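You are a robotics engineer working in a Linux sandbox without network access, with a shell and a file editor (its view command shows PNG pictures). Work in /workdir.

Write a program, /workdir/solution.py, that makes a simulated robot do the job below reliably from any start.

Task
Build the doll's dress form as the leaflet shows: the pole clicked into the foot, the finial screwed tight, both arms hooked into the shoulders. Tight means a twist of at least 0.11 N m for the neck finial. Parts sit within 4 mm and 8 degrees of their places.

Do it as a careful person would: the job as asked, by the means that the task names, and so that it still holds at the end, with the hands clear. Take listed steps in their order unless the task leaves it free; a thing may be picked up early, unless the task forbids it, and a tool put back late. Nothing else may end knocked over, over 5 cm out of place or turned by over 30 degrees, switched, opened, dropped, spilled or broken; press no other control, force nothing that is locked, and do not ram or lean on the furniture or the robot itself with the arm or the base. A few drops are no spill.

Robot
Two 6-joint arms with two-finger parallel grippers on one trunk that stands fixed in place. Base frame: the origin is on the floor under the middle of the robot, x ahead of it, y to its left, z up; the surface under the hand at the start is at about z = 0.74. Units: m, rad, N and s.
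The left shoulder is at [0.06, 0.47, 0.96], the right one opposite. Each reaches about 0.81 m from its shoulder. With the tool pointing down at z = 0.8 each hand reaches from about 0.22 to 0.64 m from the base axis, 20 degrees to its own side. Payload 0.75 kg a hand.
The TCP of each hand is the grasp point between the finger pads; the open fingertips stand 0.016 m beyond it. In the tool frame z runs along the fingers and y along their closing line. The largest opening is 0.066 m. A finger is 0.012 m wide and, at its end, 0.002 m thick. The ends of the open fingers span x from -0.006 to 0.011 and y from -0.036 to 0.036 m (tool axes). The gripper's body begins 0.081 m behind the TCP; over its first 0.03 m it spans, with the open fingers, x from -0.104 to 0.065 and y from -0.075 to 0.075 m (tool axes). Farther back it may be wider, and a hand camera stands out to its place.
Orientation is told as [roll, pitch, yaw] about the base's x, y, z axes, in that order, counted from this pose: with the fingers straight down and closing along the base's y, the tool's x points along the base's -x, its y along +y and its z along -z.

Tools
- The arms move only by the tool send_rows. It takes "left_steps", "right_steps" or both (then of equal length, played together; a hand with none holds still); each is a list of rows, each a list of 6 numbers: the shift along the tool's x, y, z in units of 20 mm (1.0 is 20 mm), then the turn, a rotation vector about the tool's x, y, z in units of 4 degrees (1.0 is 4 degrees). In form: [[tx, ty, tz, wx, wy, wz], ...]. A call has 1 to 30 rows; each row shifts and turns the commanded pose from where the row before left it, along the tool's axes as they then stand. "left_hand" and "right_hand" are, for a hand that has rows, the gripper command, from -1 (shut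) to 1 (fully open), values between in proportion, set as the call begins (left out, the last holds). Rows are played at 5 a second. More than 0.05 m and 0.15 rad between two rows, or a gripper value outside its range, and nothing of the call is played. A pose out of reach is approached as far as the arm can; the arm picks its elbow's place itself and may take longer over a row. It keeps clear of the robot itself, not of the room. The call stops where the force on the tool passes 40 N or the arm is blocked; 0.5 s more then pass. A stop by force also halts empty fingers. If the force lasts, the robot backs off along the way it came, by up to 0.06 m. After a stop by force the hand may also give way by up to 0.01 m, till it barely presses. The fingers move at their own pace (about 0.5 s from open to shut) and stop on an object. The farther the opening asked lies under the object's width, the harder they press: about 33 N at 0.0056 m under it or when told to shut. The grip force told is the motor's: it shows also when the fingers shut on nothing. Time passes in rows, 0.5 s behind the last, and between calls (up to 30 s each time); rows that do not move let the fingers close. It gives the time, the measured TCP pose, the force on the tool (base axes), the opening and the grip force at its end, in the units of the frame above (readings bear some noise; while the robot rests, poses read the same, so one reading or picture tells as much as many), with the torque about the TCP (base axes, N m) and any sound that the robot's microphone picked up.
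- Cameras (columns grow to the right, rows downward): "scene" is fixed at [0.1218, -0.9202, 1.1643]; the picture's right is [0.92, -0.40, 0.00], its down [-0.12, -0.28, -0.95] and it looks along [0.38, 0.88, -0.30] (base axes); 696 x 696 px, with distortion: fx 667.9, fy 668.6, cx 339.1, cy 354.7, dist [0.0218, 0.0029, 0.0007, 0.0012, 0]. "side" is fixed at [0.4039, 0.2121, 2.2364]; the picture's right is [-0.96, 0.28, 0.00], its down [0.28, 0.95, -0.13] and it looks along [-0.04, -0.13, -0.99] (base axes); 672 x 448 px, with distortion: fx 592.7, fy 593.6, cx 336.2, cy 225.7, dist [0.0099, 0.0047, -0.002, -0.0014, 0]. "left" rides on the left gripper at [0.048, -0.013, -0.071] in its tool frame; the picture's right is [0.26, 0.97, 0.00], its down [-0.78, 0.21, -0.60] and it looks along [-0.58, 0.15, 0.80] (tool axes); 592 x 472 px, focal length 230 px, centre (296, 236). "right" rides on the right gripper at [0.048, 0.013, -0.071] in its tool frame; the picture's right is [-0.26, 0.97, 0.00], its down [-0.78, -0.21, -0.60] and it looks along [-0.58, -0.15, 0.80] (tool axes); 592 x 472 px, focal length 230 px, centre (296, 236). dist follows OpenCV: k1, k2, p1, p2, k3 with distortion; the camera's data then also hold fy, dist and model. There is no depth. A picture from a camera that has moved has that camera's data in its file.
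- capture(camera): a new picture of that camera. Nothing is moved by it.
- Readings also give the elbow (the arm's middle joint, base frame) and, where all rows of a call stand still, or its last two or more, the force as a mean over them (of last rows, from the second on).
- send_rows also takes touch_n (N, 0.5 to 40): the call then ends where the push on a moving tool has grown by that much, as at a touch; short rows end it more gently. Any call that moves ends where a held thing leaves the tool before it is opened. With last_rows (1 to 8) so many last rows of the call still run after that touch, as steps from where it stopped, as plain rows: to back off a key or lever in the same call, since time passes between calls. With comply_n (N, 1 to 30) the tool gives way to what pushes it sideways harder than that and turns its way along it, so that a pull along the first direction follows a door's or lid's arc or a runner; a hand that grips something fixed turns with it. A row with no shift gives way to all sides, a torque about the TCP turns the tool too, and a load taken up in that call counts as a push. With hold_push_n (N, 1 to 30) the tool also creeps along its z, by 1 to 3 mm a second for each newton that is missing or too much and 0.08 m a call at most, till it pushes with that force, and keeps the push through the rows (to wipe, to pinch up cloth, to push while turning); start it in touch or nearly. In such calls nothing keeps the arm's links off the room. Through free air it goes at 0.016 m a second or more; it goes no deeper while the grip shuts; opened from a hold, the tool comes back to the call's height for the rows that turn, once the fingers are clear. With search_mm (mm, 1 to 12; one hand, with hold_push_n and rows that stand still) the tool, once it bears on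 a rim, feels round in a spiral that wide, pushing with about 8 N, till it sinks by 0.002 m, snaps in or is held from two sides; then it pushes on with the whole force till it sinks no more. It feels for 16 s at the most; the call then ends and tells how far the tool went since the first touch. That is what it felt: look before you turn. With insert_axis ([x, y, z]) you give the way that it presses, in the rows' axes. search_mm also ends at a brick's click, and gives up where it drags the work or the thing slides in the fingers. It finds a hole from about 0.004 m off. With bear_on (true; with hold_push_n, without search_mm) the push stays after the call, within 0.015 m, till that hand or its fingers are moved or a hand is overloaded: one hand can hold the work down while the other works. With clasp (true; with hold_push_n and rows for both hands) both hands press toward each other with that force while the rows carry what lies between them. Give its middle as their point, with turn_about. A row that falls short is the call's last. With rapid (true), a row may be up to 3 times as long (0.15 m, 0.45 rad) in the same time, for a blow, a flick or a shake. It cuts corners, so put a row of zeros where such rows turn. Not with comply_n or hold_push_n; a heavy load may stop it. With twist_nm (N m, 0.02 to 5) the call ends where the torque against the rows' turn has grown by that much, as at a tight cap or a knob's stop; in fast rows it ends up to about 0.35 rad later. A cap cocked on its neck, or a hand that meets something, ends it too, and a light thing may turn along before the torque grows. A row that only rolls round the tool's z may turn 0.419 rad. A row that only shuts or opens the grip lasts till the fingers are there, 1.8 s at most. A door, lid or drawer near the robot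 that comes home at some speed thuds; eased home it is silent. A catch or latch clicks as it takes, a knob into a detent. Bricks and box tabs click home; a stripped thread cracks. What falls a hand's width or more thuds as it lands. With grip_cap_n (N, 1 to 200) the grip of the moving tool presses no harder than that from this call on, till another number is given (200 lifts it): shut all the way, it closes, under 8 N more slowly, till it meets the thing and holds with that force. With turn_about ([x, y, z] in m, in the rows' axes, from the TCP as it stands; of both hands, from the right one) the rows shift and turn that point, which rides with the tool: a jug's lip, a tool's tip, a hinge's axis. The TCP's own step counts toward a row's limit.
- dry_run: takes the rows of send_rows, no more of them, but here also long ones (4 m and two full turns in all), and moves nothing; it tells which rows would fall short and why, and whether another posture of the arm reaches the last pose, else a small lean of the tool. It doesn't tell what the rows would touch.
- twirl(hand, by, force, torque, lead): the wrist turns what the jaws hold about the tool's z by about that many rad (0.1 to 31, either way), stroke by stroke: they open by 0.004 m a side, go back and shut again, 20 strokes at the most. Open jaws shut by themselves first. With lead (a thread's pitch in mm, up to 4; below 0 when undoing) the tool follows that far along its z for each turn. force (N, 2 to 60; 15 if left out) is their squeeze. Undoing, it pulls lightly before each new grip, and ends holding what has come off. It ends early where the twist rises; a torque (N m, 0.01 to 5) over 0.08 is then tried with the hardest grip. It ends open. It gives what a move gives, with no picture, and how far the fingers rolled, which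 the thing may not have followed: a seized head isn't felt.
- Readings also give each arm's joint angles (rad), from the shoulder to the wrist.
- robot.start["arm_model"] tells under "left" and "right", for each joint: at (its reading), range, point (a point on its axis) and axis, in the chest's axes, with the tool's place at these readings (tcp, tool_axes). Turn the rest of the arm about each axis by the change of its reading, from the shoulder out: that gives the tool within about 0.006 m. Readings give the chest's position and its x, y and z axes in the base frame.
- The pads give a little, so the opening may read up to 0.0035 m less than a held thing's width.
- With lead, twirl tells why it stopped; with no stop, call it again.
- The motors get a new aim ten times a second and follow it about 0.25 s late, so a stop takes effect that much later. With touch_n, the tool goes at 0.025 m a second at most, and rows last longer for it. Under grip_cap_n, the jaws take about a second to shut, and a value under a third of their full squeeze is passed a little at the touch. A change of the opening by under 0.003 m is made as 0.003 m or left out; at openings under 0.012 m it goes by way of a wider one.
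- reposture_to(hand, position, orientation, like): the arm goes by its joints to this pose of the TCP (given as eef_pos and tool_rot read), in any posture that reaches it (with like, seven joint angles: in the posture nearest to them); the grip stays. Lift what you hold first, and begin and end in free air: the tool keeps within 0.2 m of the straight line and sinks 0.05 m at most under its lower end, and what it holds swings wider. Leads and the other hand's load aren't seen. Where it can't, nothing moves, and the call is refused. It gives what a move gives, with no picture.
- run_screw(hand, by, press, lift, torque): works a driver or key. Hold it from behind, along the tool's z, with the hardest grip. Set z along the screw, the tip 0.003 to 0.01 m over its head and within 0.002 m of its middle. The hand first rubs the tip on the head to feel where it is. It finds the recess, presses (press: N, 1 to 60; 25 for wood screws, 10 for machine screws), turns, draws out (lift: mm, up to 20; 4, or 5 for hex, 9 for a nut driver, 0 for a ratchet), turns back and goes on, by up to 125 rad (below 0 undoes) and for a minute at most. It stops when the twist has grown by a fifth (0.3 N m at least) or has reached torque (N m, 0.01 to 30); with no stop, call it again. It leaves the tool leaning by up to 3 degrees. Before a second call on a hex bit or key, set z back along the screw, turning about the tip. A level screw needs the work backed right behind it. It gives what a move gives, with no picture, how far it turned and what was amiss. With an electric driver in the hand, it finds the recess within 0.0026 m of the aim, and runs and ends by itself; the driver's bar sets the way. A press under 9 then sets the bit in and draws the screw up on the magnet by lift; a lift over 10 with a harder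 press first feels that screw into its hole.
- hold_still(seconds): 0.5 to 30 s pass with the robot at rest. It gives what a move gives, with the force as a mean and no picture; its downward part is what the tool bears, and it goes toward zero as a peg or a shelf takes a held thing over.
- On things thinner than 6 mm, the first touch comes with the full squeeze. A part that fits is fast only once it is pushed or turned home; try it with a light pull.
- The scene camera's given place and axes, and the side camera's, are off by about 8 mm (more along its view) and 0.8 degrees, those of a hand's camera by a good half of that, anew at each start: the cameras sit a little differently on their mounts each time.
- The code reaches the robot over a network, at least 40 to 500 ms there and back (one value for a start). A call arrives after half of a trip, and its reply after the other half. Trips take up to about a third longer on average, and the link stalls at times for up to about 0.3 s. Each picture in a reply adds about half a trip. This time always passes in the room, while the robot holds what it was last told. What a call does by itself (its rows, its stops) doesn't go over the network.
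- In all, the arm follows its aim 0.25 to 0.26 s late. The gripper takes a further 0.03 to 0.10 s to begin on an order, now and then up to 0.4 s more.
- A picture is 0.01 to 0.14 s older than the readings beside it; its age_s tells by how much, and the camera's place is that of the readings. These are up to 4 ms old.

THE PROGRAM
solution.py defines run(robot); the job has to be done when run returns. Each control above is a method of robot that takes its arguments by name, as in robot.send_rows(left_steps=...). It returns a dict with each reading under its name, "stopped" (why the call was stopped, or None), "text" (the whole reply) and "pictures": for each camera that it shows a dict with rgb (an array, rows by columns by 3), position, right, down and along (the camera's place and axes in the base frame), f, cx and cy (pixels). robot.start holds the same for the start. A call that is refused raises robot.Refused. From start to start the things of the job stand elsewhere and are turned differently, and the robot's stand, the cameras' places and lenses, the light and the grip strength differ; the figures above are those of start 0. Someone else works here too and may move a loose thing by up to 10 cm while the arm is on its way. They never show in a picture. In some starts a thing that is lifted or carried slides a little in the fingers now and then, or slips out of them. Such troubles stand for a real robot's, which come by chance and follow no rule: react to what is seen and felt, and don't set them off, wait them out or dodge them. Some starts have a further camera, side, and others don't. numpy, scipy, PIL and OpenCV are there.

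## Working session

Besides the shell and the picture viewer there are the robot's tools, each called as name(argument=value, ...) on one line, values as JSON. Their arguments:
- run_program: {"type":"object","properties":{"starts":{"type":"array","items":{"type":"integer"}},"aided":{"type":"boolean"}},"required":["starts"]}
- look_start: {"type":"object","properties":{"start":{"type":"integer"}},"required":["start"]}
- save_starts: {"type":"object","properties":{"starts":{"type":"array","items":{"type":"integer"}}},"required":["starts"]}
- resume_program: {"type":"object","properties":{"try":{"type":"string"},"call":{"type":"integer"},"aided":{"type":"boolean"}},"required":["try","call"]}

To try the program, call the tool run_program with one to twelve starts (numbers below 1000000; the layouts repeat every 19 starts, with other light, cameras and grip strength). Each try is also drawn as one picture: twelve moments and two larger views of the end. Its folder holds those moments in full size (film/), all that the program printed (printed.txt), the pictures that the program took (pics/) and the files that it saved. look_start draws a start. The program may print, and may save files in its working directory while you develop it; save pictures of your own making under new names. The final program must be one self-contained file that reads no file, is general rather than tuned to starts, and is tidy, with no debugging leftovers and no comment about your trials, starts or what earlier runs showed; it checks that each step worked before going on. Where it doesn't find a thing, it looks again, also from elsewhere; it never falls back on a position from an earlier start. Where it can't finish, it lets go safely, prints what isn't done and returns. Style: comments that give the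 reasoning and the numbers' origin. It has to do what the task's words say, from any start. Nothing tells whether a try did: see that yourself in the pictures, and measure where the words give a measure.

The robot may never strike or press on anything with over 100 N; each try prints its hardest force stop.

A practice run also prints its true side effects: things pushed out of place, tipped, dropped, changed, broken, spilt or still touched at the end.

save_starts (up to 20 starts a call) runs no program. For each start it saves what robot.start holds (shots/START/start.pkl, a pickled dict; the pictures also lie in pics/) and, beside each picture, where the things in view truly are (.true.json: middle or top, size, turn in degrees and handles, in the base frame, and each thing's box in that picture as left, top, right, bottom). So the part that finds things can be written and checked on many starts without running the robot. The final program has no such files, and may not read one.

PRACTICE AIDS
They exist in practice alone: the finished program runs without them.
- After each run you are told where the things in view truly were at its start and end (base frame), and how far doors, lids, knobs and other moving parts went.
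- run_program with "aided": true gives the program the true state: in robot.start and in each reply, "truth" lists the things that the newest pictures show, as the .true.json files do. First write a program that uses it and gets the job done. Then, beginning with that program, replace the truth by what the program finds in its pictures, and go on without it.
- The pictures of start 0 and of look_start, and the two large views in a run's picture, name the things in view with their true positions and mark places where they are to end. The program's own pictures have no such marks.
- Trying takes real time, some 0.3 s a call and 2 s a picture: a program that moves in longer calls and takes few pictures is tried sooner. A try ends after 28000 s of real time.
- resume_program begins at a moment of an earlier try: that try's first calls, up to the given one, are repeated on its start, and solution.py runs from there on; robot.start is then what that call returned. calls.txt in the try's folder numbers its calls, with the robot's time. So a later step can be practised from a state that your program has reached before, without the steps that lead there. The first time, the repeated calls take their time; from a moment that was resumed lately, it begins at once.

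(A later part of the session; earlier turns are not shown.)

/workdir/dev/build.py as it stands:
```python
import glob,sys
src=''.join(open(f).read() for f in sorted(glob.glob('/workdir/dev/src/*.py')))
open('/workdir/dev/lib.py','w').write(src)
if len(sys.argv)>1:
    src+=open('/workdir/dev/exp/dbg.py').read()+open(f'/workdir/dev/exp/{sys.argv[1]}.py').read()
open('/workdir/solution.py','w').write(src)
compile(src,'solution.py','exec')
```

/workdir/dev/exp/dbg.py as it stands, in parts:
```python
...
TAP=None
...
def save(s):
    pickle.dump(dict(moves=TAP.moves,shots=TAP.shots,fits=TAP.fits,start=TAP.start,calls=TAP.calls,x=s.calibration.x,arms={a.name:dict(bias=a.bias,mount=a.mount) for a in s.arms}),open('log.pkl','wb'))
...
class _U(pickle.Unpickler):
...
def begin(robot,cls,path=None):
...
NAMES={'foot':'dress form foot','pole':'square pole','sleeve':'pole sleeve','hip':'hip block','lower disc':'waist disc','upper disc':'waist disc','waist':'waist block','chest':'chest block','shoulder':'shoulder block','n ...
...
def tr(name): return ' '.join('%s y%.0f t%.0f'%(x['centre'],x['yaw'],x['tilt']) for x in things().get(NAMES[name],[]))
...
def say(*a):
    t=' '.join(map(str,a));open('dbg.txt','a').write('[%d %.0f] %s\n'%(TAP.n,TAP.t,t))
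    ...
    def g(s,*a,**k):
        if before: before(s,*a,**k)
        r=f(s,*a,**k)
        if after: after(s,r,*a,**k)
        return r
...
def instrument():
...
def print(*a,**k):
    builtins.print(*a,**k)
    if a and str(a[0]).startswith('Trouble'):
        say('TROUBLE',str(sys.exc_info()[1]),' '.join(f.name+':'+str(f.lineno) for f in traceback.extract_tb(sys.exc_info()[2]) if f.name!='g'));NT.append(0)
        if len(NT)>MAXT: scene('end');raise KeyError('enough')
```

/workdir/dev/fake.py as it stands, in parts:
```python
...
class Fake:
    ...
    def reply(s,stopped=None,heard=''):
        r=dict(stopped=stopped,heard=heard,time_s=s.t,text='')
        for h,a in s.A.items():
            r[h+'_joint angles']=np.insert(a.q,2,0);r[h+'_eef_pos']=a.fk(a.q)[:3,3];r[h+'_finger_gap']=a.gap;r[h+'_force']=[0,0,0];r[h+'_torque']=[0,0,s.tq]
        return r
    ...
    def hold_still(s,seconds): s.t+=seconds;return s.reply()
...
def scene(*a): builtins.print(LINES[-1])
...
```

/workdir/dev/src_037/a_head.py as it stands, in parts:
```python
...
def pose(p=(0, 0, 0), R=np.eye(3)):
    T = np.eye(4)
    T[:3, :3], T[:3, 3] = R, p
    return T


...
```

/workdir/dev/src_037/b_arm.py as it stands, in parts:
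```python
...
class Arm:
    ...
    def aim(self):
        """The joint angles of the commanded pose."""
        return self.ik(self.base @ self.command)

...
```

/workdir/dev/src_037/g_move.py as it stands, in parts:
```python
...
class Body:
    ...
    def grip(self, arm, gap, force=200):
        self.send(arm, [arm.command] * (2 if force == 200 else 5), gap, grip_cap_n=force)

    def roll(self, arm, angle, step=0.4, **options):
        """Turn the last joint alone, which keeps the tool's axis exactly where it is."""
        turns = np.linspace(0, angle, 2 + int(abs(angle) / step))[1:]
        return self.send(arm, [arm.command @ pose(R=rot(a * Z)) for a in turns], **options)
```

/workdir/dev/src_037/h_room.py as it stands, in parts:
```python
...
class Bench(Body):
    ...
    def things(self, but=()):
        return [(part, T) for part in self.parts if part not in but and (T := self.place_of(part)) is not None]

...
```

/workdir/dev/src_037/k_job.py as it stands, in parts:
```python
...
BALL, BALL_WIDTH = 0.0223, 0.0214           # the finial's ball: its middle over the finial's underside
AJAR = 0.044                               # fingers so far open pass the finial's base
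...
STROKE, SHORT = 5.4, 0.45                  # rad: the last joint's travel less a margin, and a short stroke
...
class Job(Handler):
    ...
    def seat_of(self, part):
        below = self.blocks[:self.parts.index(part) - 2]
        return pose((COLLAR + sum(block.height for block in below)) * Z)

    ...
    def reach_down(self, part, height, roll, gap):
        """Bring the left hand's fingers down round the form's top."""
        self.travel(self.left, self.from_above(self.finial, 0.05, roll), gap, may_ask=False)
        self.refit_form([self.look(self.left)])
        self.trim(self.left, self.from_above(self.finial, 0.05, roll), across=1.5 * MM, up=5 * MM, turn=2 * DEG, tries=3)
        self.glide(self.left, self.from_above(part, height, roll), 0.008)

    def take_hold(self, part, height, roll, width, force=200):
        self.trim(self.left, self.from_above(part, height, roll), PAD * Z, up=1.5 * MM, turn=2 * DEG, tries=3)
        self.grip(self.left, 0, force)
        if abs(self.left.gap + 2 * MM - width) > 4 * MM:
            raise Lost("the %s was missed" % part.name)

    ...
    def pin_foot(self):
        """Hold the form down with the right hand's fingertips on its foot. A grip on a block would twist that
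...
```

```bash
cd /workdir/dev && cat src/a_head.py src/g_move.py src/h_room.py
```

```text
"""Build the doll's dress form as the leaflet shows."""
import collections
import contextlib
import copy
import functools
import itertools

import cv2
import numpy as np

TABLE = 0.74              # height of the bench, from the task's text
MM = 1e-3
DEG = np.pi / 180
X, Y, Z = np.eye(3)


class Stuck(Exception):
    """A step could not be done."""


class Lost(Stuck):
    """A part is not where it was thought to be."""


# ---------------------------------------------------------------------------
# Poses are 4 x 4 matrices.

def unit(v):
    return v / np.maximum(np.linalg.norm(v, axis=-1, keepdims=True), 1e-12)


def norm(v):
    return float(np.linalg.norm(v))


def rot(vector):
    return cv2.Rodrigues(np.asarray(vector, float))[0]


def rotvec(R):
    return cv2.Rodrigues(np.ascontiguousarray(R[:3, :3]))[0].ravel()


def pose(p=(0, 0, 0), R=np.eye(3)):
    T = np.eye(4)
    T[:3, :3], T[:3, 3] = R, p
    return T


def inv(T):
    return pose(-T[:3, :3].T @ T[:3, 3], T[:3, :3].T)


def apply(T, points):
    return np.asarray(points) @ T[:3, :3].T + T[:3, 3]


def moved(T, shift=(0, 0, 0), turn=(0, 0, 0)):
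    """T shifted, and turned about its own origin, both in the outer frame's axes."""
    return pose(T[:3, 3] + shift, rot(turn) @ T[:3, :3])


def nudged(T, step, pivot):
    """T shifted, and turned about a pivot, all in its own axes."""
    return T @ moved(pose(pivot), step[:3], step[3:]) @ pose(-pivot)


def offset(T, goal):
    """The shift and the turn that `moved` needs to take T to the goal."""
    return np.r_[goal[:3, 3] - T[:3, 3], rotvec(goal[:3, :3] @ T[:3, :3].T)]


def apart(T, U):
    """The distance between two poses, with turns counted at 0.2 m, the length of a hand."""
    return norm(offset(T, U) * np.repeat([1, 0.2], 3))


def wrap(angle, period=2 * np.pi):
    return (angle + period / 2) % period - period / 2


def heading(v):
    return float(np.arctan2(v[1], v[0]))


def level(azimuth):
    return np.array([np.cos(azimuth), np.sin(azimuth), 0.0])


DOWN = np.diag([-1.0, 1.0, -1.0])      # the tool's axes at roll = pitch = yaw = 0


def hand_pose(p, azimuth, tilt):
    """Fingers down, then tipped by `tilt` toward `azimuth`; the closing line stays level."""
    return pose(p, rot(azimuth * Z) @ rot(-tilt * Y) @ DOWN)


# ---------------------------------------------------------------------------
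# Moving the hands

OPEN = 0.066


def line(arm, start, goal, pace):
    """Joint angles along a straight way, or None if it leaves the arm's reach."""
    step = offset(start, goal)
    n = int(max(norm(step[:3]) / pace, norm(step[3:]) / (4 * pace))) + 1
    path = [arm.ik(moved(start, k * step[:3], k * step[3:])) for k in np.arange(1, n + 1) / n]
    return None if any(q is None for q in path) else path


def arc(arm, start, goal, pace):
    """Joint angles straight from one posture to another, easing off and in."""
    a, b = arm.ik(start), arm.ik(goal)
    n = int(1.3 * max(norm(goal[:3, 3] - start[:3, 3]) / pace, np.abs(b - a).max() / (4 * pace))) + 1
    t = np.arange(1, n + 1) / n
    return list(a + np.outer(t - np.sin(2 * np.pi * t) / (4 * np.pi), b - a))


def backed(T, distance):
    return moved(T, -distance * T[:3, 2])


class Body:
    """Both arms, moved in terms of where their tools truly are."""

    def __init__(self, robot):
        self.robot = robot
        self.left, self.right = self.arms = [Arm(name, robot.start) for name in ("left", "right")]
        self.calibration = Calibration(self.arms)
        self.reply, self.sounds = robot.start, ""
        for arm in self.arms:
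            self.regain(arm)

    def other(self, arm):
        return self.left if arm is self.right else self.right

    def hear(self, reply):
        self.reply = reply
        self.sounds += str(reply.get("heard", ""))
        for arm in self.arms:
            arm.read(reply)

    def picture(self, arm):
        return self.robot.capture(camera=arm.name)["pictures"][arm.name]

    def look(self, arm):
        """A new view, placed by the arm's own readings: their error then cancels for what that arm does."""
        return View(self.picture(arm), arm.tool @ arm.mount, arm, self.arms)

    def send(self, arm, commands, gap=None, **options):
        """Lead the commanded pose through `commands`. False if the robot stopped on the way."""
        if gap is not None:
            options[arm.name + "_hand"] = float(np.clip(2 * gap / OPEN - 1, -1, 1))
        commands = collections.deque(commands)
        while commands:
            rows, T = [], arm.command
            while commands and len(rows) < 30:
                step = offset(T, commands[0])
                roll = np.abs(np.r_[step[:3], np.cross(step[3:], T[:3, 2])]).max() < 1e-8
                n = int(max(norm(step[:3]) / 0.048, norm(step[3:]) / (0.41 if roll else 0.145))) + 1     # a row's limits
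                rows.append((np.r_[step[:3] @ T[:3, :3] / 0.02, step[3:] @ T[:3, :3] / (4 * DEG)] / n).round(6).tolist())
                T = commands.popleft() if n == 1 else moved(T, step[:3] / n, step[3:] / n)
            reply = self.robot.send_rows(**{arm.name + "_steps": rows}, **options)
            self.hear(reply)
            arm.command = T
            for hand in self.arms:
                if reply["stopped"] or hand.name + " hand out of reach" in reply["text"]:
                    self.regain(hand)
            for hand in self.arms:
                if hand.held and hand.gap < 0.3 * hand.held.width:
                    raise Lost("the %s slipped out of the fingers" % hand.release().name)
            if reply["stopped"]:
                return False
        return True

    def regain(self, arm):
        """Name the commanded pose anew. Rows count from it, and it is unknown at the start and after a stop."""
        T = arm.lead(arm.q)
        M = T[:3, :3] @ DOWN
        angles = [np.arctan2(M[2, 1], M[2, 2]), -np.arcsin(M[2, 0]), np.arctan2(M[1, 0], M[0, 0])]
        try:
            self.hear(self.robot.reposture_to(hand=arm.name, position=T[:3, 3].tolist(),
                                              orientation=[float(a) for a in angles],
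                                              like=np.insert(arm.q, 2, 0).tolist()))
        except self.robot.Refused:
            T = arm.told(arm.q)
        arm.command = T

    def follow(self, arm, path, free=True, **options):
        """Take the joints along `path`, each one's command leading by its friction."""
        commands, way, mark = [], np.zeros(6), arm.q + arm.bias
        for q in path:
            going = np.abs(q - mark) > 1e-3
            way, mark = np.where(going, np.sign(q - mark), way), np.where(going, q, mark)
            commands.append(arm.lead(q - arm.bias, way))
        # Shoulder and elbow would creep on under their lead, so most of it is taken off once they are there.
        rest = arm.lead(path[-1] - arm.bias, way * (1, 0.3, 0.3, 1, 1, 1))
        done = self.send(arm, commands + [commands[-1]] * 2 + [rest], **options)
        if free and not done:
            raise Stuck("the %s hand was stopped on its way" % arm.name)
        if free:
            arm.droop = np.clip(0.9 * arm.droop + 0.3 * (path[-1] - arm.bias - arm.q) * np.abs(way), -0.01, 0.01)
        return done

    def press(self, arm, force, point):
        """Change the command so that a point of the tool, which bears on something, pushes with this force."""
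        torque = arm.jacobian(arm.q, point)[:3].T @ (force + arm.force)
        return self.send(arm, [arm.told(arm.aim + 0.7 * torque / arm.STIFFNESS)] * 2)

    def glide(self, arm, goal, pace=0.02, **options):
        path = line(arm, arm.tool, goal, pace)
        if path is None:
            raise Stuck("a pose is out of reach")
        return self.follow(arm, path, **options)

    def trim(self, arm, goal, point=np.zeros(3), across=0.8 * MM, up=2.5 * MM, turn=1 * DEG, tries=5):
        """Bring a point of the tool to its place at `goal` within these tolerances."""
        for left in range(tries, -1, -1):
            miss = offset(arm.tool @ pose(point), goal @ pose(point))
            if norm(miss[:2]) < across and abs(miss[2]) < up and norm(miss[3:]) < turn:
                return True
            if left:
                # The shoulder sticks most and does little but lift, so it stays out while the height will do.
                used = [0, 2, 3, 4, 5] if abs(miss[2]) < up else list(range(6))
                weight = 1 / np.r_[across, across, 2 * up, [turn] * 3]
                q = arm.q + arm.bias
                q[used] += np.linalg.lstsq(arm.jacobian(q, point)[:, used] * weight[:, None], miss * weight)[0]
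                self.follow(arm, [q])
        return False

    def grip(self, arm, gap, force=200):
        self.send(arm, [arm.command] * (2 if force == 200 else 5), gap, grip_cap_n=force)

    def roll(self, arm, angle, step=0.4, **options):
        """Turn the last joint alone, which keeps the tool's axis exactly where it is."""
        turns = np.linspace(0, angle, 2 + int(abs(angle) / step))[1:]
        return self.send(arm, [arm.command @ pose(R=rot(a * Z)) for a in turns], **options)


# ---------------------------------------------------------------------------
# The bench: what lies where, and ways through it

FOREARM = 0.045           # half the thickness of forearm and wrist


class Bench(Body):
    def __init__(self, robot):
        super().__init__(robot)
        self.parts = kit()
        self.foot, self.pole, *self.blocks, self.finial = self.parts[:-2]
        self.waist, self.shoulder, self.doll_arms = self.blocks[3], self.blocks[6], self.parts[-2:]
        self.built = {self.foot: np.eye(4)}              # the form so far, in the foot's frame
        self.furnishing = None

    def home(self, arm):
        return hand_pose((0.33, -0.3 * arm.side, 0.98), 25 * DEG * arm.side, 15 * DEG)

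    def place_of(self, part):
        if part in self.built:
            return None if self.foot.pose is None else self.foot.pose @ self.built[part]
        return next((arm.tool @ part.pose for arm in self.arms if arm.held is part), part.pose)

    def things(self, but=()):
        return [(part, T) for part in self.parts if part not in but and (T := self.place_of(part)) is not None]

    def solids(self, but=()):
        return np.concatenate([NO_SOLIDS] + [carried(T, part.shape.solids) for part, T in self.things(but)])

    def obstacles(self, but=()):
        """Points on all that the hands must keep off."""
        fixed = self.furnishing.points if self.furnishing else np.zeros((0, 3))
        return np.concatenate([apply(T, part.shape.points) for part, T in self.things(but)] + [fixed])

    def arm_points(self, arm, T):
        elbow, wrist = arm.frames(arm.ik(T))[1][2:4]
        forearm = np.linspace(elbow, wrist, 10)[:, None] + FOREARM * np.r_[np.eye(3), -np.eye(3)]
        return np.r_[apply(T, hand_shape(round(arm.gap / MM)).points), forearm.reshape(-1, 3)]

    def clearance(self, arm, poses, points, gap, load=None, tips=True, floor=True):
        """The least room that an arm, with a `load` (shape, pose in the tool), has at these poses.

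        The fingers are known and placed best, so their room counts threefold.
        """
        shape = hand_shape(round(gap / MM), tips)
        if load:
            shape = Shape(parts=[(shape, np.eye(4)), load])
        room, wall = 0.1, self.furnishing.wall if self.furnishing else np.inf
        for T in poses:
            if arm.ik(T) is None:
                return -1.0
            own, near = apply(T, shape.points), apply(inv(T), points)
            near = near[((near > shape.points.min(0) - abs(room)) & (near < shape.points.max(0) + abs(room))).all(1)]
            elbow, wrist = arm.frames(arm.ik(T))[1][2:4]
            share = np.clip((points - elbow) @ (wrist - elbow) / arm.lengths[1] ** 2, 0, 1)
            room = min(room, own[:, 2].min() - TRAY * floor, wall - max(own[:, 1].max(), wrist[1] + FOREARM),
                       np.maximum(own[:, 0] - 0.18, own[:, 2] - 0.84).min(),         # the robot's own stand
                       np.linalg.norm(points - elbow - np.outer(share, wrist - elbow), axis=1).min(initial=1) - FOREARM,
                       distance(shape.solids[6:], near).min(initial=1),
                       3 * distance(shape.solids[:6], near).min(initial=1))
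        return room

    def travel(self, arm, goal, gap=None, may_ask=True):
        """Go to a pose through free air, by way of poses above and behind its ends if need be.

        With `may_ask`, the other hand is sent out of the way where it hinders.
        """
        if arm.ik(goal) is None:
            raise Stuck("a pose is out of reach")
        other, start = self.other(arm), arm.tool
        load = arm.held and (arm.held.shape, arm.held.pose)
        if may_ask and self.clearance(arm, [goal], self.arm_points(other, other.tool), OPEN, load, floor=False) < 0.02:
            self.park(other)
        points = np.r_[self.obstacles([arm.held]), self.arm_points(other, other.tool)]

        def room(poses):
            return self.clearance(arm, poses, points, max(arm.gap, gap or 0), load)

        def ways_out(T):
            return [[]] + [[via] for via in (moved(T, 0.06 * Z), backed(T, 0.07), backed(moved(T, 0.07 * Z), 0.08),
                                             moved(T, 0.08 * level(arm.outward(T[:3, 3]) + np.pi)))
                           if arm.ease(via) > 0 and room([via]) > 0.015]

        need, best = min(0.02, 0.8 * room([start]), 0.8 * room([goal])), (-np.inf, None)
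        routes = [[start] + a + middle + b + [goal] for middle in ([], [self.home(arm)])
                  for a in ways_out(start) for b in ways_out(goal)]
        for route in sorted(routes, key=len):
            legs = list(zip(route, route[1:]))
            least = room([arm.fk(q) for leg in legs for q in arc(arm, *leg, 0.025)])
            best = max(best, (least, legs), key=lambda b: b[0])
            if least >= need:
                break
        if best[0] < 0.5 * need and may_ask:
            self.park(other)
            return self.travel(arm, goal, gap, False)
        if best[0] < min(need, 0.003):
            raise Stuck("no free way for the %s hand" % arm.name)
        return self.follow(arm, [q for leg in best[1] for q in arc(arm, *leg, 0.04)], gap=gap)

    def park(self, arm):
        if apart(arm.tool, self.home(arm)) > 0.02:
            self.travel(arm, self.home(arm), may_ask=False)

    def aimed(self, arm, target, azimuth, elevation, reach):
        """The pose from which the camera sees `target` clear above the fingertips."""
        T = hand_pose((0, 0, 0), azimuth, 75 * DEG - elevation)
        sight = level(azimuth) * np.cos(elevation) - Z * np.sin(elevation)
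        return moved(T, target - reach * sight - (T @ arm.mount)[:3, 3])

    def watch(self, arm, target, elevation, azimuth=None, reach=0.16, busy=(), anew=False):
        """Bring this hand's camera to bear on a point, out of the way of the other hand at the poses `busy`.

        With `anew` it looks from another side than it does now.
        """
        if arm.held:
            raise Stuck("the %s hand is not free" % arm.name)
        other = self.other(arm)
        points = np.concatenate([self.obstacles()] + [self.arm_points(other, T) for T in [other.tool, *busy]])
        azimuth = arm.outward(target) if azimuth is None else azimuth
        options = sorted(itertools.product((0, -20, 20, -40, 40, -60, 60), (0, 15, -15, 30), (0, 2, 4, 7, 11)),
                         key=lambda o: abs(o[0]) / 10 + abs(o[1]) / 5 + o[2])
        for turn, rise, further in options:
            T = self.aimed(arm, target, azimuth + turn * DEG, elevation + rise * DEG, reach + further * 0.01)
            if anew and T[:3, 1] @ arm.tool[:3, 1] > np.cos(35 * DEG):
                continue
            if arm.ease(T) > 0.1 and self.clearance(arm, [T], points, OPEN) > 0.025:
                if apart(arm.tool, T) > 0.015 or arm.gap < 0.06:
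                    self.travel(arm, T, OPEN, may_ask=False)
                return
        raise Stuck("no place to look from")
```

```bash
cd /workdir/dev && cat src/i_search.py src/j_hand.py src/e_parts.py
```

```text
# ---------------------------------------------------------------------------
# Keeping track of the parts

# Poses (x, y, z, azimuth, tilt) from which the left hand, and mirrored the right, sees its half of the bench.
# They also bend the wrist in different ways, which the calibration needs.
SURVEY = [(.44, .22, .98, 10, 0), (.42, .38, .95, 20, -20), (.3, .45, .92, 10, 25), (.24, .3, .99, 0, -5),
          (.33, .16, .9, -70, 20), (.4, .16, .9, -40, -15)]


class Watcher(Bench):
    def survey(self):
        """Look the whole bench over with both hands, and find all that is not built in yet."""
        shots = []
        if not self.furnishing:
            shots = [(arm, self.robot.start["pictures"][arm.name], self.robot.start) for arm in self.arms]
            for arm, picture, _ in shots:
                self.calibration.locate(arm, picture)
        for arm in self.arms:
            for x, y, z, azimuth, tilt in SURVEY:
                T = hand_pose((x, -y * arm.side, z), -azimuth * DEG * arm.side, tilt * DEG)
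                if self.clearance(arm, [T], self.obstacles(), OPEN) > 0.03:
                    self.travel(arm, T, OPEN)
                    shots.append((arm, self.picture(arm), self.reply))
                    self.calibration.locate(arm, shots[-1][1])
            self.park(arm)
        now, views = self.reply, []
        for arm, picture, then in shots:                 # once more, now that the calibration has settled
            self.hear(then)
            views.append(View(picture, self.calibration.locate(arm, picture), arm, self.arms))
        self.hear(now)
        if min(map(self.calibration.count, self.arms)) < 5:
            raise Stuck("the mat's ruling is not to be seen")
        self.furnishing = self.furnishing or Furnishing(views)
        self.spot([part for part in self.parts if part not in self.built or self.pole not in self.built], views)

    def spot(self, parts, views):
        find(parts, views, self.furnishing, self.solids(parts))

    def search(self, part):
        """Find a loose part again: around its last place, and failing that all over the bench."""
        if part.pose is not None:
            place, views = apply(part.pose, part.middle) * (1, 1, 0) + TRAY * Z, []
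            arm = min(self.arms, key=lambda arm: norm(place - arm.shoulder))
            self.park(self.other(arm))
            for turn, elevation in ((-35, 60), (0, 80), (35, 60)):
                with contextlib.suppress(Stuck):
                    self.watch(arm, place, elevation * DEG, arm.outward(place) + turn * DEG, 0.26)
                    views.append(self.look(arm))
            part.pose = None
            if len(views) > 1:
                self.spot([part], views)
        if part.pose is None:
            self.survey()
        if part.pose is None:
            raise Stuck("the %s is nowhere to be seen" % part.name)

    def refit(self, part, views):
        """Better the pose of a part that lies on the bench."""
        for shift in 3 * MM, 7 * MM:
            T, support = fit_resting(part, part.pose, views, shift, 4 * DEG, self.solids([part]))
            if support > 0.5:
                part.pose = T
                return
        raise Lost("the %s has moved" % part.name)

    def refit_form(self, views, shift=1.5 * MM, turned=False, datum=None):
        """Better the pose of the form, by all of it or by one part. It may have `turned` by any angle."""
        parts, fits = [datum] if datum else list(self.built), []
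        shape = Shape(parts=[(part.shape, self.built[part]) for part in parts])
        turn, angles = 2 * DEG if datum else STILL, [[0], [0]]
        if turned and any(part.period == 180 for part in parts):     # only the oval blocks show that
            turn, angles = 5 * DEG, [(0, -12, 12), range(-84, 96, 12)]
        for wide, tries in zip((shift, 3 * shift), angles):
            fits += [fit(shape, moved(self.foot.pose, turn=a * DEG * Z), views, [wide, wide, MM, STILL, STILL, turn],
                         solids=self.solids(parts)) for a in tries]
            T, support = max(fits, key=lambda f: f[1])
            if support > 0.5:
                break
        if support < 0.35:
            raise Lost("the form has moved")
        self.foot.pose = T

    def seated(self, part, seat, views):
        """Whether the views show the part at this place of the form, within the task's 4 mm and 8 degrees."""
        T = self.foot.pose @ seat
        # Its lower edge is left out, since the top of the block below would pass for it.
        seen, support = fit(part.shape.above(1 * MM), T, views, [1.5 * MM] * 3 + [1.5 * DEG] * 2 + [3 * DEG],
                            part.middle, solids=self.solids([part]))
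        miss = offset(T @ pose(part.middle), seen @ pose(part.middle))
        return support > 0.32 and norm(miss[:3]) < 4 * MM and norm(miss[3:]) < 8 * DEG


# ---------------------------------------------------------------------------
# Taking parts up and letting them go

PAD, TIPS = 9 * MM, 16.5 * MM      # so far beyond the TCP the pads bear and the fingers end
HOVER = 0.06 * Z
AROUND = np.arange(0, 360, 30) * DEG


# A way for a part: its poses as it comes in and as it is let go, how good that is (0 to 1), and its seat in the form.
Way = collections.namedtuple("Way", "entry end merit seat", defaults=(1, None))
# Its worth is the least ease of the arm on that way, less for want of room, for a wide swing and by the way's merit.
Plan = collections.namedtuple("Plan", "worth arm grasp way gap", defaults=(0, None, None, None, None))
POOR, GOOD = 0.06, 0.15


def grasps(part, place):
    """Poses of the tool, in the part's frame, in which it can take the part lying at that place."""
    floor = apply(place, part.shape.points)[:, 2].min()
    body = hand_shape(round(part.width / MM)).solids[6:]
    for azimuth, tilt in itertools.product(part.sides, range(0, 91, 5)):
        T = backed(hand_pose(part.grip_point, azimuth * DEG, tilt * DEG), PAD) @ pose(R=rot(part.flip * Z))
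        lowest = apply(place @ T, FINGER[-1])[:, 2].min()
        T = moved(T, max(0, floor + 1.5 * MM - lowest) * place[2, :3])           # the tips stay above the floor
        if (place @ T)[2, 2] < -0.2 and distance(body, apply(inv(T), part.shape.points)).min() > 0.015:
            yield T


def giving(way, grasp):
    """The tool's poses as it brings a part along this way and draws back."""
    poses = [moved(way.entry @ grasp, k * (way.end - way.entry)[:3, 3]) for k in (1, 0.6, 0.3, 0)]
    return poses + [backed(poses[0], 0.05)]


def finger_room(T, gap, points):
    near = apply(inv(T), points[np.linalg.norm(points - T[:3, 3], axis=1) < 0.15])
    return distance(hand_shape(round(gap / MM)).solids[:6], near).min(initial=1)


class Handler(Watcher):
    def opening(self, part):
        return min(OPEN, part.width + 0.02)

    def plan(self, part, place, ways):
        """The best hand, grasp and way for a part that lies at this place."""
        options, best = [], Plan()
        for arm, grasp in itertools.product(self.arms, list(grasps(part, place))):
            T = place @ grasp
            ease = min(arm.ease(T), arm.ease(moved(T, HOVER)), 0.5)
            for way in ways if ease > 0 else ():
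                least = min(ease, arm.ease(way.entry @ grasp), arm.ease(way.end @ grasp))
                if least > 0:
                    swing = np.abs(arm.ik(T) - arm.ik(way.entry @ grasp)).max()
                    options.append(Plan(way.merit * least / (1 + swing ** 2 / 10), arm, grasp, way))
        points = self.obstacles([part])
        for worth, arm, grasp, way, _ in sorted(options, key=lambda plan: -plan.worth):
            if worth <= best.worth:
                break
            # The fingers open less where little room is. They are wedges, so grazing a rim does no harm.
            for gap in self.opening(part), part.width + 7 * MM:
                tips = finger_room(place @ grasp, gap, points)
                if tips > 10 * MM:
                    break
            worth *= min(1, (tips + 6 * MM) / 0.012)
            taking = [moved(place @ grasp, k * HOVER) for k in (0, 0.5)]
            for poses, width in (giving(way, grasp), part.width + 6 * MM), (taking, gap):
                if worth > best.worth:
                    worth *= min(1, self.clearance(arm, poses, points, width, tips=False) / 0.012)
            if worth > best.worth:
                best = Plan(worth, arm, grasp, way, gap)
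        return best

    def free_places(self, part, like):
        """Poses, in no order, in which the part could lie on the bench as it does at `like`, with room around it."""
        random, cells = np.random.default_rng(0), np.argwhere(self.furnishing.area)
        points, rest = self.obstacles([part]), max(part.rests, key=lambda rest: rest[2, :3] @ like[2, :3])
        for x, y in random.permutation(cells)[:1500]:
            T = pose(SPACE[x, y, 0] * (1, 1, 0) + self.furnishing.floor[x, y] * Z, rot(random.uniform(0, 2 * np.pi) * Z))
            T = T @ rest
            if (any(0.3 < norm(T[:3, 3] - arm.shoulder) < 0.6 for arm in self.arms)
                    and all(map(self.furnishing.bears, apply(T, part.shape.points[::5])))
                    and distance(part.shape.solids, apply(inv(T), points)).min() > 0.015):
                yield T

    def pull_clear(self, part):
        """Draw a flat block away from what it lies against, with the shut fingertips in its hole."""
        points, outline = self.obstacles([part]), apply(part.pose, part.shape.points)

        def room(shift):
            return np.linalg.norm((outline + shift)[:, None, :2] - points[:, :2], axis=2).min()

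        def hold(azimuth):                               # leaning, so that a corner of the tips drops in
            return backed(hand_pose(apply(part.pose, (part.height - 0.005) * Z), azimuth, 20 * DEG), TIPS)

        def worth(arm, azimuth):
            poses = [moved(hold(azimuth), step) for step in (HOVER, 0, shift, shift + HOVER)]
            return min(*map(arm.ease, poses), 10 * self.clearance(arm, poses, points, 0, tips=False))

        shift = max((0.025 * level(a) for a in AROUND), key=lambda s: room(s / 2) + room(s))
        arm, azimuth = max(itertools.product(self.arms, AROUND), key=lambda option: worth(*option))
        self.travel(arm, moved(hold(azimuth), HOVER), OPEN)
        self.refit(part, [self.look(arm)])
        T = hold(azimuth)
        self.glide(arm, moved(T, 0.015 * Z), 0.012, gap=0)
        self.trim(arm, moved(T, 0.012 * Z), TIPS * Z, turn=2 * DEG)
        self.glide(arm, T, 0.004, free=False)
        self.glide(arm, moved(T, shift + 0.6 * (arm.tool - T)[2, 3] * Z), 0.004, free=False)      # hardly pressing
        self.glide(arm, moved(arm.tool, HOVER), 0.015)
        part.pose = moved(part.pose, 0.7 * shift)
        self.search(part)

    def prepare(self, part, ways):
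        """Plan a part's way. Where it lies ill for that, it is first drawn clear or laid down elsewhere."""
        points = self.obstacles([part])
        if part.flat and all(finger_room(part.pose @ grasp, part.width + 7 * MM, points) < 1.5 * MM
                             for grasp in grasps(part, part.pose)):
            self.pull_clear(part)
        direct = self.plan(part, part.pose, ways)
        if direct.worth > POOR:
            return direct
        worth, first = 1.5 * direct.worth, None
        for T in itertools.islice(self.free_places(part, part.pose), 80):
            onward = self.plan(part, T, ways)
            if onward.worth > worth:
                there = self.plan(part, part.pose, [Way(moved(T, HOVER), T)])
                if there.worth > worth:
                    worth, first = min(onward.worth, there.worth), there
            if worth > GOOD:
                break
        if first:
            self.pick(part, first)
            self.put(first.arm, first.way.end)
            direct = self.plan(part, part.pose, ways)
        if not direct.worth:
            raise Stuck("no hand can bring the %s to its place" % part.name)
        return direct

    def pick(self, part, plan):
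        arm, grasp = plan.arm, plan.grasp
        self.travel(arm, moved(part.pose @ grasp, HOVER), plan.gap)
        self.refit(part, [self.look(arm)])               # someone may have moved it meanwhile
        goal = part.pose @ grasp
        self.glide(arm, moved(goal, HOVER * 0.6))
        self.trim(arm, moved(goal, HOVER * 0.6), across=1 * MM, up=5 * MM, turn=2 * DEG)
        self.glide(arm, moved(goal, 3 * MM * Z), 0.008, free=False)
        if (arm.tool - goal)[2, 3] > 7 * MM or arm.force[2] > 15:       # a finger has landed on something
            if part.flat:
                self.glide(arm, moved(goal, HOVER), 0.015)
                self.pull_clear(part)
            raise Lost("the fingers do not get round the %s" % part.name)
        self.trim(arm, goal, across=1 * MM, up=1 * MM)
        self.grip(arm, 0)
        if abs(arm.gap + 2 * MM - part.width) > 4 * MM:  # the pads give by about 2 mm
            raise Lost("the %s was missed" % part.name)
        arm.held, part.source, part.pose = part, part.pose, inv(arm.tool) @ part.pose
        self.glide(arm, moved(goal, HOVER), 0.015)

    def let_go(self, arm, gap=None):
        part = arm.release()
        self.grip(arm, gap or self.opening(part))

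    def put(self, arm, place):
        """Lay a held part on the bench."""
        part = arm.held
        self.travel(arm, moved(place, HOVER) @ inv(part.pose))
        self.check_hold(arm, self.look(arm))
        self.glide(arm, moved(place, 4 * MM * Z) @ inv(part.pose), 0.012)
        self.glide(arm, place @ inv(part.pose), 0.004, free=False)
        self.let_go(arm)
        part.pose = pose(np.r_[part.pose[:2, 3], place[2, 3]], place[:3, :3])
        self.glide(arm, moved(arm.tool, HOVER), 0.015)

    def put_back(self, arm):
        """Lay a held part where it came from, or else anywhere that the hand can set it as it holds it."""
        part, points = arm.held, self.obstacles([arm.held])
        for T in itertools.chain([part.source], self.free_places(part, part.source)):
            poses = [moved(T, k * HOVER) @ inv(part.pose) for k in (0, 1)]
            if min(map(arm.ease, poses)) > 0.03 and self.clearance(arm, poses, points, arm.gap, tips=False) > 5 * MM:
                return self.put(arm, T)
        raise Stuck("there is no place to put the %s down" % part.name)

    def refit_held(self, arm, views, slack):
        """Better the pose of a held part. It can slide along the pads and swing about their closing line."""
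        part = arm.held
        closing = np.abs(part.pose[1, :3]) ** 2
        spread = slack * np.r_[2 - closing, 1.5 + 2 * closing] * np.repeat([MM, DEG], 3)
        return fit(part.shape, part.pose, views, spread, part.grip_point, arm, self.solids([part]))

    def check_hold(self, arm, view):
        """See how far a part has slid in the fingers. False if it doesn't show there."""
        T, support = max((self.refit_held(arm, [view], slack) for slack in (1, 2, 4)), key=lambda f: f[1])
        if support > 0.4:
            arm.held.pose = T
        return support > 0.4

    def compare(self, arm, datum=None, step_aside=None):
        """See a held part and the form from both hands, and better where each is against the other.

        `step_aside` takes the other hand to a second place to look from, which tells depth.
        """
        own, far, part = self.look(arm), [self.look(self.other(arm))], arm.held
        if not self.check_hold(arm, own):
            raise Lost("the %s has shifted in the fingers" % part.name)
        if step_aside:
            with contextlib.suppress(Stuck):
                step_aside()
                far.append(self.look(self.other(arm)))
        # The arms' readings disagree by a few millimetres, so the far views are set right by the part itself.
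        place = arm.tool @ part.pose
        seen, _ = fit(part.shape, place, far, [2 * MM] * 3 + [STILL] * 3, solids=self.solids([part]))
        for view in far:
            view.camera = moved(view.camera, (place - seen)[:3, 3])
        part.pose, _ = self.refit_held(arm, [own] + far, 0.7)
        self.refit_form([own] + far, datum=datum)


# ---------------------------------------------------------------------------
# The kit. Sizes (mm) were measured in close pictures. Each part's z runs up the finished
# form from the middle of its underside, and its x along its longer width.

def square(z, x=0, half=(5.2, 5.2)):
    return rings((z, *half), sides=4, at=(x, 0, 0))


class Part:
    def __init__(self, name, colour, shape, period, grip_height, width, sides, ups=(Z,), flip=0, end=(0, 0, 0)):
        self.name, self.colour, self.shape = name, colour, shape
        self.turns = [pose(R=rot(a * DEG * Z)) for a in range(0, 360, period)]      # which leave it the same
        self.grip_point, self.width = grip_height * MM * Z, width * MM
        self.sides = sides                               # the azimuths (degrees) from which a hand may take it
        self.period, self.flip = period, flip            # flipped, the hand has its camera toward the part's top
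        self.middle = (shape.points.min(0) + shape.points.max(0)) / 2 * Z
        self.height = shape.points[:, 2].max()
        self.flat = self.height < 0.65 * self.width      # it can be drawn along by its top without tipping
        self.rests = [self.resting(unit(np.array(up, float))) for up in ups]
        self.end = np.array(end) * MM                    # its point that goes in first
        self.seat = None                                 # where it is to go, in the foot's frame
        self.source = None                               # where it was last picked up
        self.pose = None                                 # where it lies, or its pose in the hand that holds it

    def resting(self, up):
        """Its pose on a floor at z = 0 with this side up and its middle over the origin."""
        axis = np.cross(up, Z)
        T = pose(R=rot(np.arccos(up[2]) * (unit(axis) if norm(axis) else X)))
        return moved(T, -apply(T, self.middle) * (1, 1, 0) - apply(T, self.shape.points)[:, 2].min() * Z)


def kit():
    def block(name, colour, period, grip_height, *profile, slots=()):
        top = profile[-1][0]
        holes = [square(top)] + [square(top, x, (2.8, 5.85)) for x in slots]
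        width = 2 * np.interp(grip_height, [ring[0] for ring in profile], [ring[-1] for ring in profile])
        sides = range(0, 360, 180 if period == 180 else 15)      # ovals fit the jaws only crosswise
        return Part(name, colour, Shape([rings(*profile)], holes), period, grip_height, width, sides)

    ball = [(22.3 - 10.7 * np.cos(a), 10.7 * np.sin(a)) for a in np.linspace(0.5, 3.05, 9)]
    finial = Shape([rings((0, 16), (8.6, 16), (13.7, 6)), rings(*ball, sides=16)])
    pole = Part("pole", "white", Shape([rings((0, 3.6), (3.5, 5), (240, 5), (244, 3.2), sides=4),
                                        rings((19, 11.8), (23, 11.8)), rings((244, 2.8), (257.5, 2.8), sides=16)]),
                90, 120, 10, (0, 90, 180, 270), [X])
    pole.rests.append(moved(pole.rests[0], 5.2 * MM * Z))        # on its cradles
    arm = Shape([rings((0, 3), (1.5, 5.6), (4, 7.6), (8, 8.5), (53, 11.2), (96, 12), (108, 9.2), (110, 7.7), (112, 4.9),
                       sides=32),
                 boxes((112, -4, 38, -5, 5), (115, -4, 38, -5, 5)), boxes((96, 34, 38, -5, 5), (112, 34, 38, -5, 5))])
    lying = [(-0.12, 1, 0.03), (-0.12, -1, 0.03)]        # on its taper, with the hook's tip drooping
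    return [block("foot", "iron", 90, 22, (0, 61.8), (6.9, 61.8), (10.6, 50), (20, 21.9), (27.8, 17.1)),
            pole,
            block("sleeve", "brown", 90, 36, (0, 11.9), (3.8, 14.2), (46.2, 14.2), (50, 11.9)),
            block("hip", "pink", 180, 25, (0, 40.3, 25.5), (4.3, 44.2, 27.9), (14.1, 46, 29), (30, 43.6, 27.4),
                  (46, 36.9, 23.2)),
            block("lower disc", "brown", 180, 4, (0, 36.4, 22.9), (8.9, 36.4, 22.9)),
            block("waist", "pink", 180, 14, (0, 36, 22.7), (28, 36, 22.7)),
            block("upper disc", "brown", 180, 4, (0, 36.4, 22.9), (8.9, 36.4, 22.9)),
            block("chest", "pink", 180, 23, (0, 37.2, 23.3), (31, 46.3, 29.3), (36, 46, 29.1)),
            block("shoulder", "pink", 180, 10, (0, 46.3, 29.1), (8.1, 46.8, 29.4), (16.3, 43.3, 27.2),
                  (20.2, 33.6, 20.9), slots=(-26.1, 26.1)),
            block("neck", "pink", 90, 12, (0, 19), (24, 16)),
            Part("finial", "brown", finial, 15, 4, 32, range(0, 360, 15)),
            Part("first arm", "pink", arm, 360, 44, 21.4, (90, 270), lying, np.pi, (36, 0, 96)),
            Part("second arm", "pink", arm, 360, 44, 21.4, (90, 270), lying, np.pi, (36, 0, 96))]
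```

```bash
cd /workdir/runs && ls | tail -12; grep -E "start|stroke|step|undo" 037_start47/dbg.txt | cut -c1-170; grep -n "CK" 036_start47/dbg.txt
```

```text
035_start30
035_start32
035_start34
036_start38
036_start39
036_start40
036_start41
036_start45
036_start47
036_start48
036_start49
037_start47
[273 527] start rel 0 tq [-0.01, -0.02, -0.02] gap 0.0439 q6 2.70 | fin [0.345, 0.05, 1.016] y-61 t0 | foot [0.345, 0.05, 0.754] y-88 t0
[279 536] stroke0 rel 309 tq [-0.02, 0.02, 0.01] gap 0.0193 q6 -2.69 | fin [0.345, 0.05, 1.015] y-11 t0 | foot [0.345, 0.05, 0.754] y-88 t0
[287 551] stroke1 rel 617 tq [0.02, 0.03, 0.05] gap 0.0193 q6 -2.69 | fin [0.345, 0.05, 1.014] y41 t0 | foot [0.345, 0.05, 0.754] y-88 t0
[297 568] stroke2 rel 926 tq [0.02, 0.0, 0.01] gap 0.0196 q6 -2.69 | fin [0.344, 0.05, 1.013] y92 t0 | foot [0.345, 0.05, 0.754] y-88 t0
[304 581] stroke3 rel 1235 tq [0.01, 0.09, 0.07] gap 0.0193 q6 -2.70 | fin [0.345, 0.05, 1.012] y143 t0 | foot [0.345, 0.05, 0.754] y-88 t0
[312 595] stroke4 rel 1544 tq [0.07, 0.07, 0.06] gap 0.0192 q6 -2.69 | fin [0.345, 0.05, 1.011] y-166 t0 | foot [0.345, 0.05, 0.754] y-88 t0
[322 612] stroke5 rel 1853 tq [0.02, 0.08, 0.04] gap 0.0196 q6 -2.69 | fin [0.344, 0.05, 1.011] y-114 t0 | foot [0.345, 0.05, 0.754] y-88 t0
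[331 627] stroke6 rel 2110 tq [0.07, 0.04, 0.07] gap 0.0195 q6 -1.80 | fin [0.344, 0.05, 1.01] y-12 t0 | foot [0.345, 0.05, 0.754] y-88 t0
[340 640] step0 rel 2131 tq [0.04, 0.0, 0.01] gap 0.0193 q6 2.36 | fin [0.344, 0.05, 1.01] y-32 t0 | foot [0.345, 0.05, 0.754] y-88 t0
[344 644] step1 rel 2149 tq [0.01, 0.04, 0.02] gap 0.0192 q6 2.01 | fin [0.344, 0.05, 1.01] y-51 t0 | foot [0.345, 0.05, 0.754] y-88 t0
[348 648] step2 rel 2170 tq [0.09, 0.02, 0.01] gap 0.0192 q6 1.66 | fin [0.344, 0.05, 1.01] y-71 t0 | foot [0.345, 0.05, 0.754] y-88 t0
[352 652] step3 rel 2189 tq [0.06, 0.05, 0.02] gap 0.0192 q6 1.31 | fin [0.344, 0.05, 1.01] y-91 t0 | foot [0.345, 0.05, 0.754] y-88 t0
[356 656] step4 rel 2206 tq [0.16, 0.15, 0.16] gap 0.0193 q6 0.96 | fin [0.345, 0.05, 1.01] y-108 t0 | foot [0.345, 0.05, 0.754] y-88 t0
[363 665] step5 rel 2218 tq [0.16, 0.17, 0.11] gap 0.0193 q6 2.36 | fin [0.345, 0.05, 1.01] y-120 t0 | foot [0.345, 0.05, 0.754] y-88 t0
[370 673] step6 rel 2218 tq [0.08, 0.08, 0.09] gap 0.0192 q6 2.36 | fin [0.345, 0.05, 1.01] y-120 t0 | foot [0.345, 0.05, 0.754] y-88 t0
[380 686] step7 rel 2218 tq [0.17, 0.13, 0.1] gap 0.0193 q6 2.37 | fin [0.345, 0.05, 1.01] y-120 t0 | foot [0.345, 0.05, 0.754] y-88 t0
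[388 695] step8 rel 2218 tq [0.14, 0.12, 0.1] gap 0.0193 q6 2.37 | fin [0.345, 0.05, 1.01] y-120 t0 | foot [0.345, 0.05, 0.754] y-88 t0
[399 709] undo0 rel 2213 tq [-0.18, -0.19, -0.18] gap 0.0192 q6 0.79 | fin [0.344, 0.05, 1.01] y-115 t0 | foot [0.345, 0.05, 0.754] y-88 t0
[403 713] undo1 rel 2209 tq [-0.14, -0.13, -0.12] gap 0.0192 q6 0.89 | fin [0.345, 0.05, 1.01] y-110 t0 | foot [0.345, 0.05, 0.754] y-88 t0
[407 717] undo2 rel 2203 tq [-0.15, -0.15, -0.14] gap 0.0192 q6 0.99 | fin [0.344, 0.05, 1.01] y-104 t0 | foot [0.345, 0.05, 0.754] y-88 t0
[411 721] undo3 rel 2197 tq [-0.1, -0.12, -0.1] gap 0.0192 q6 1.09 | fin [0.344, 0.05, 1.01] y-98 t0 | foot [0.345, 0.05, 0.754] y-88 t0
[415 725] undo4 rel 2191 tq [-0.04, -0.06, -0.03] gap 0.0192 q6 1.19 | fin [0.344, 0.05, 1.01] y-92 t0 | foot [0.345, 0.05, 0.754] y-88 t0
[419 729] undo5 rel 2185 tq [-0.07, -0.03, -0.09] gap 0.0192 q6 1.29 | fin [0.345, 0.05, 1.01] y-86 t0 | foot [0.345, 0.05, 0.754] y-88 t0
[423 733] undo6 rel 2180 tq [0.0, -0.07, -0.03] gap 0.0192 q6 1.39 | fin [0.345, 0.05, 1.01] y-81 t0 | foot [0.345, 0.05, 0.754] y-88 t0
[427 737] undo7 rel 2174 tq [-0.03, -0.03, -0.04] gap 0.0192 q6 1.50 | fin [0.345, 0.05, 1.01] y-75 t0 | foot [0.345, 0.05, 0.754] y-88 t0
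[431 740] undo8 rel 2168 tq [-0.06, -0.08, -0.06] gap 0.0192 q6 1.59 | fin [0.344, 0.05, 1.01] y-69 t0 | foot [0.345, 0.05, 0.754] y-88 t0
[435 744] undo9 rel 2163 tq [-0.06, -0.04, -0.05] gap 0.0192 q6 1.70 | fin [0.344, 0.05, 1.01] y-64 t0 | foot [0.345, 0.05, 0.754] y-88 t0
7:[50 112] CK stand_pole_pole
17:[67 142] CK click_pole_pole
26:[96 201] CK thread_sleeve
35:[123 257] CK thread_hip
44:[150 301] CK thread_lower
53:[173 338] CK thread_waist
62:[196 375] CK thread_upper
71:[217 411] CK thread_chest
80:[240 455] CK thread_shoulder
89:[268 509] CK thread_neck
98:[292 553] CK cap_finial
144:[405 758] CK tighten_finial
158:[456 852] CK hook_first
172:[506 953] CK hook_second
```

```bash
cd /workdir/dev && cat > exp/tq5.py <<'EOF'
def run(robot):
    instrument();b,_=begin(robot,Job,('036_start47','cap_finial'))
    left,right=b.arms;fin=b.finial
    last=[None,0]
    def state(tag):
        tq=[b.reply['left_torque'][2]]+[TAP.hold_still(seconds=0.5)['left_torque'][2] for _ in range(2)]
        scene(tag,'scene');D=things();g=lambda n:D[NAMES[n]][0]
        r=g('finial')['yaw']-g('pole')['yaw']
        if last[0] is not None: last[1]+=(last[0]-r+40)%360-40
        last[0]=r
        say(tag,'rel %.0f'%last[1],'tq',tq,'gap',left.gap,'q6 %.2f'%left.q[5],'| fin',tr('finial'),'| neck',tr('neck'),'| foot',tr('foot'))
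    try:
        b.pin_foot();b.reach_down(fin,BALL,STROKE/2,AJAR);state('start')
        def hold(f=30): b.take_hold(fin,BALL,STROKE/2,BALL_WIDTH,f)
        def back():
            b.built[fin]=pose((b.seat_of(fin)[2,3]+max(0,.0062-last[1]/360e3))*Z);b.grip(left,AJAR);b.roll(left,left.aim[5]-STROKE/2)
        for i in range(6): hold();b.roll(left,STROKE,0.4);state('stroke%d'%i);back()
        hold();b.roll(left,4.5,0.4);state('stroke6');back()
        hold();stuck=0
        for k in range(40):
            before=last[1];b.roll(left,0.35,0.12);state('step%d'%k)
            stuck+=last[1]-before<6
            if stuck==3: break
            if b.reply['left_torque'][2]>0.15 or last[1]-before<15 or left.q[5]<-2.3: back();hold()
        back();b.roll(left,3);b.take_hold(fin,BALL,STROKE/2-3,BALL_WIDTH,30)
        for k in range(14): b.roll(left,-0.1-0.2*(k>5),0.05);state('undo%d'%k)
        b.grip(left,AJAR)
    except BaseException as e: say(traceback.format_exc(-3));print(repr(e))
    save(b)
EOF
python3 build.py tq5
```

```text
(no output)
```

resume_program(try="036_start47", call=292, aided=true)

```text
start 47: the program ran to its end; ended at 854 s after 219 calls; force stops 0; side effects: df foot is still touched; picture: runs/038_start47/film.png
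truly, at the start (base frame, m): dress form foot middle [0.48, 0.01, 0.754], turned -90.0 degrees; pole sleeve middle [0.642, -0.368, 0.765], turned 12.0 degrees; hip block middle [0.35, 0.195, 0.768], turned -90.0 degrees; waist disc middle [0.383, 0.344, 0.749], turned -115.0 degrees; waist block middle [0.45, 0.195, 0.759], turned -90.0 degrees; waist disc middle [0.47, 0.305, 0.749], turned 65.0 degrees; chest block middle [0.55, 0.195, 0.763], turned -90.0 degrees; shoulder block middle [0.55, 0.33, 0.755], turned -90.0 degrees; neck block middle [0.55, -0.26, 0.757], turned -90.0 degrees; padded arm middle [0.415, -0.223, 0.753], turned -90.0 degrees; padded arm middle [0.415, -0.308, 0.753], turned -90.0 degrees; square pole middle [0.452, -0.14, 0.762], turned -90.0 degrees; neck finial middle [0.55, -0.2, 0.761], turned -90.0 degrees; form block tray middle [0.45, 0.26, 0.746], turned -90.0 degrees; form fittings tray middle [0.45, -0.24, 0.748], turned -90.0 degrees
truly, at the end (base frame, m): dress form foot middle [0.345, 0.05, 0.754], turned -88.0 degrees; pole sleeve middle [0.345, 0.05, 0.797], turned 91.0 degrees; hip block middle [0.344, 0.05, 0.845], turned -87.0 degrees; waist disc middle [0.344, 0.05, 0.872], turned -87.0 degrees; waist block middle [0.345, 0.05, 0.891], turned -83.0 degrees; waist disc middle [0.345, 0.05, 0.909], turned 93.0 degrees; chest block middle [0.344, 0.05, 0.932], turned -87.0 degrees; shoulder block middle [0.345, 0.05, 0.96], turned -87.0 degrees; neck block middle [0.345, 0.05, 0.982], turned -85.0 degrees; padded arm middle [0.415, -0.223, 0.753], turned -90.0 degrees; padded arm middle [0.415, -0.308, 0.753], turned -90.0 degrees; square pole middle [0.345, 0.05, 0.878], turned -88.0 degrees; neck finial middle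 [0.345, 0.05, 1.01], turned -37.0 degrees; form fittings tray middle [0.45, -0.24, 0.748], turned -90.0 degrees; form block tray middle [0.45, 0.26, 0.746], turned -90.0 degrees
```

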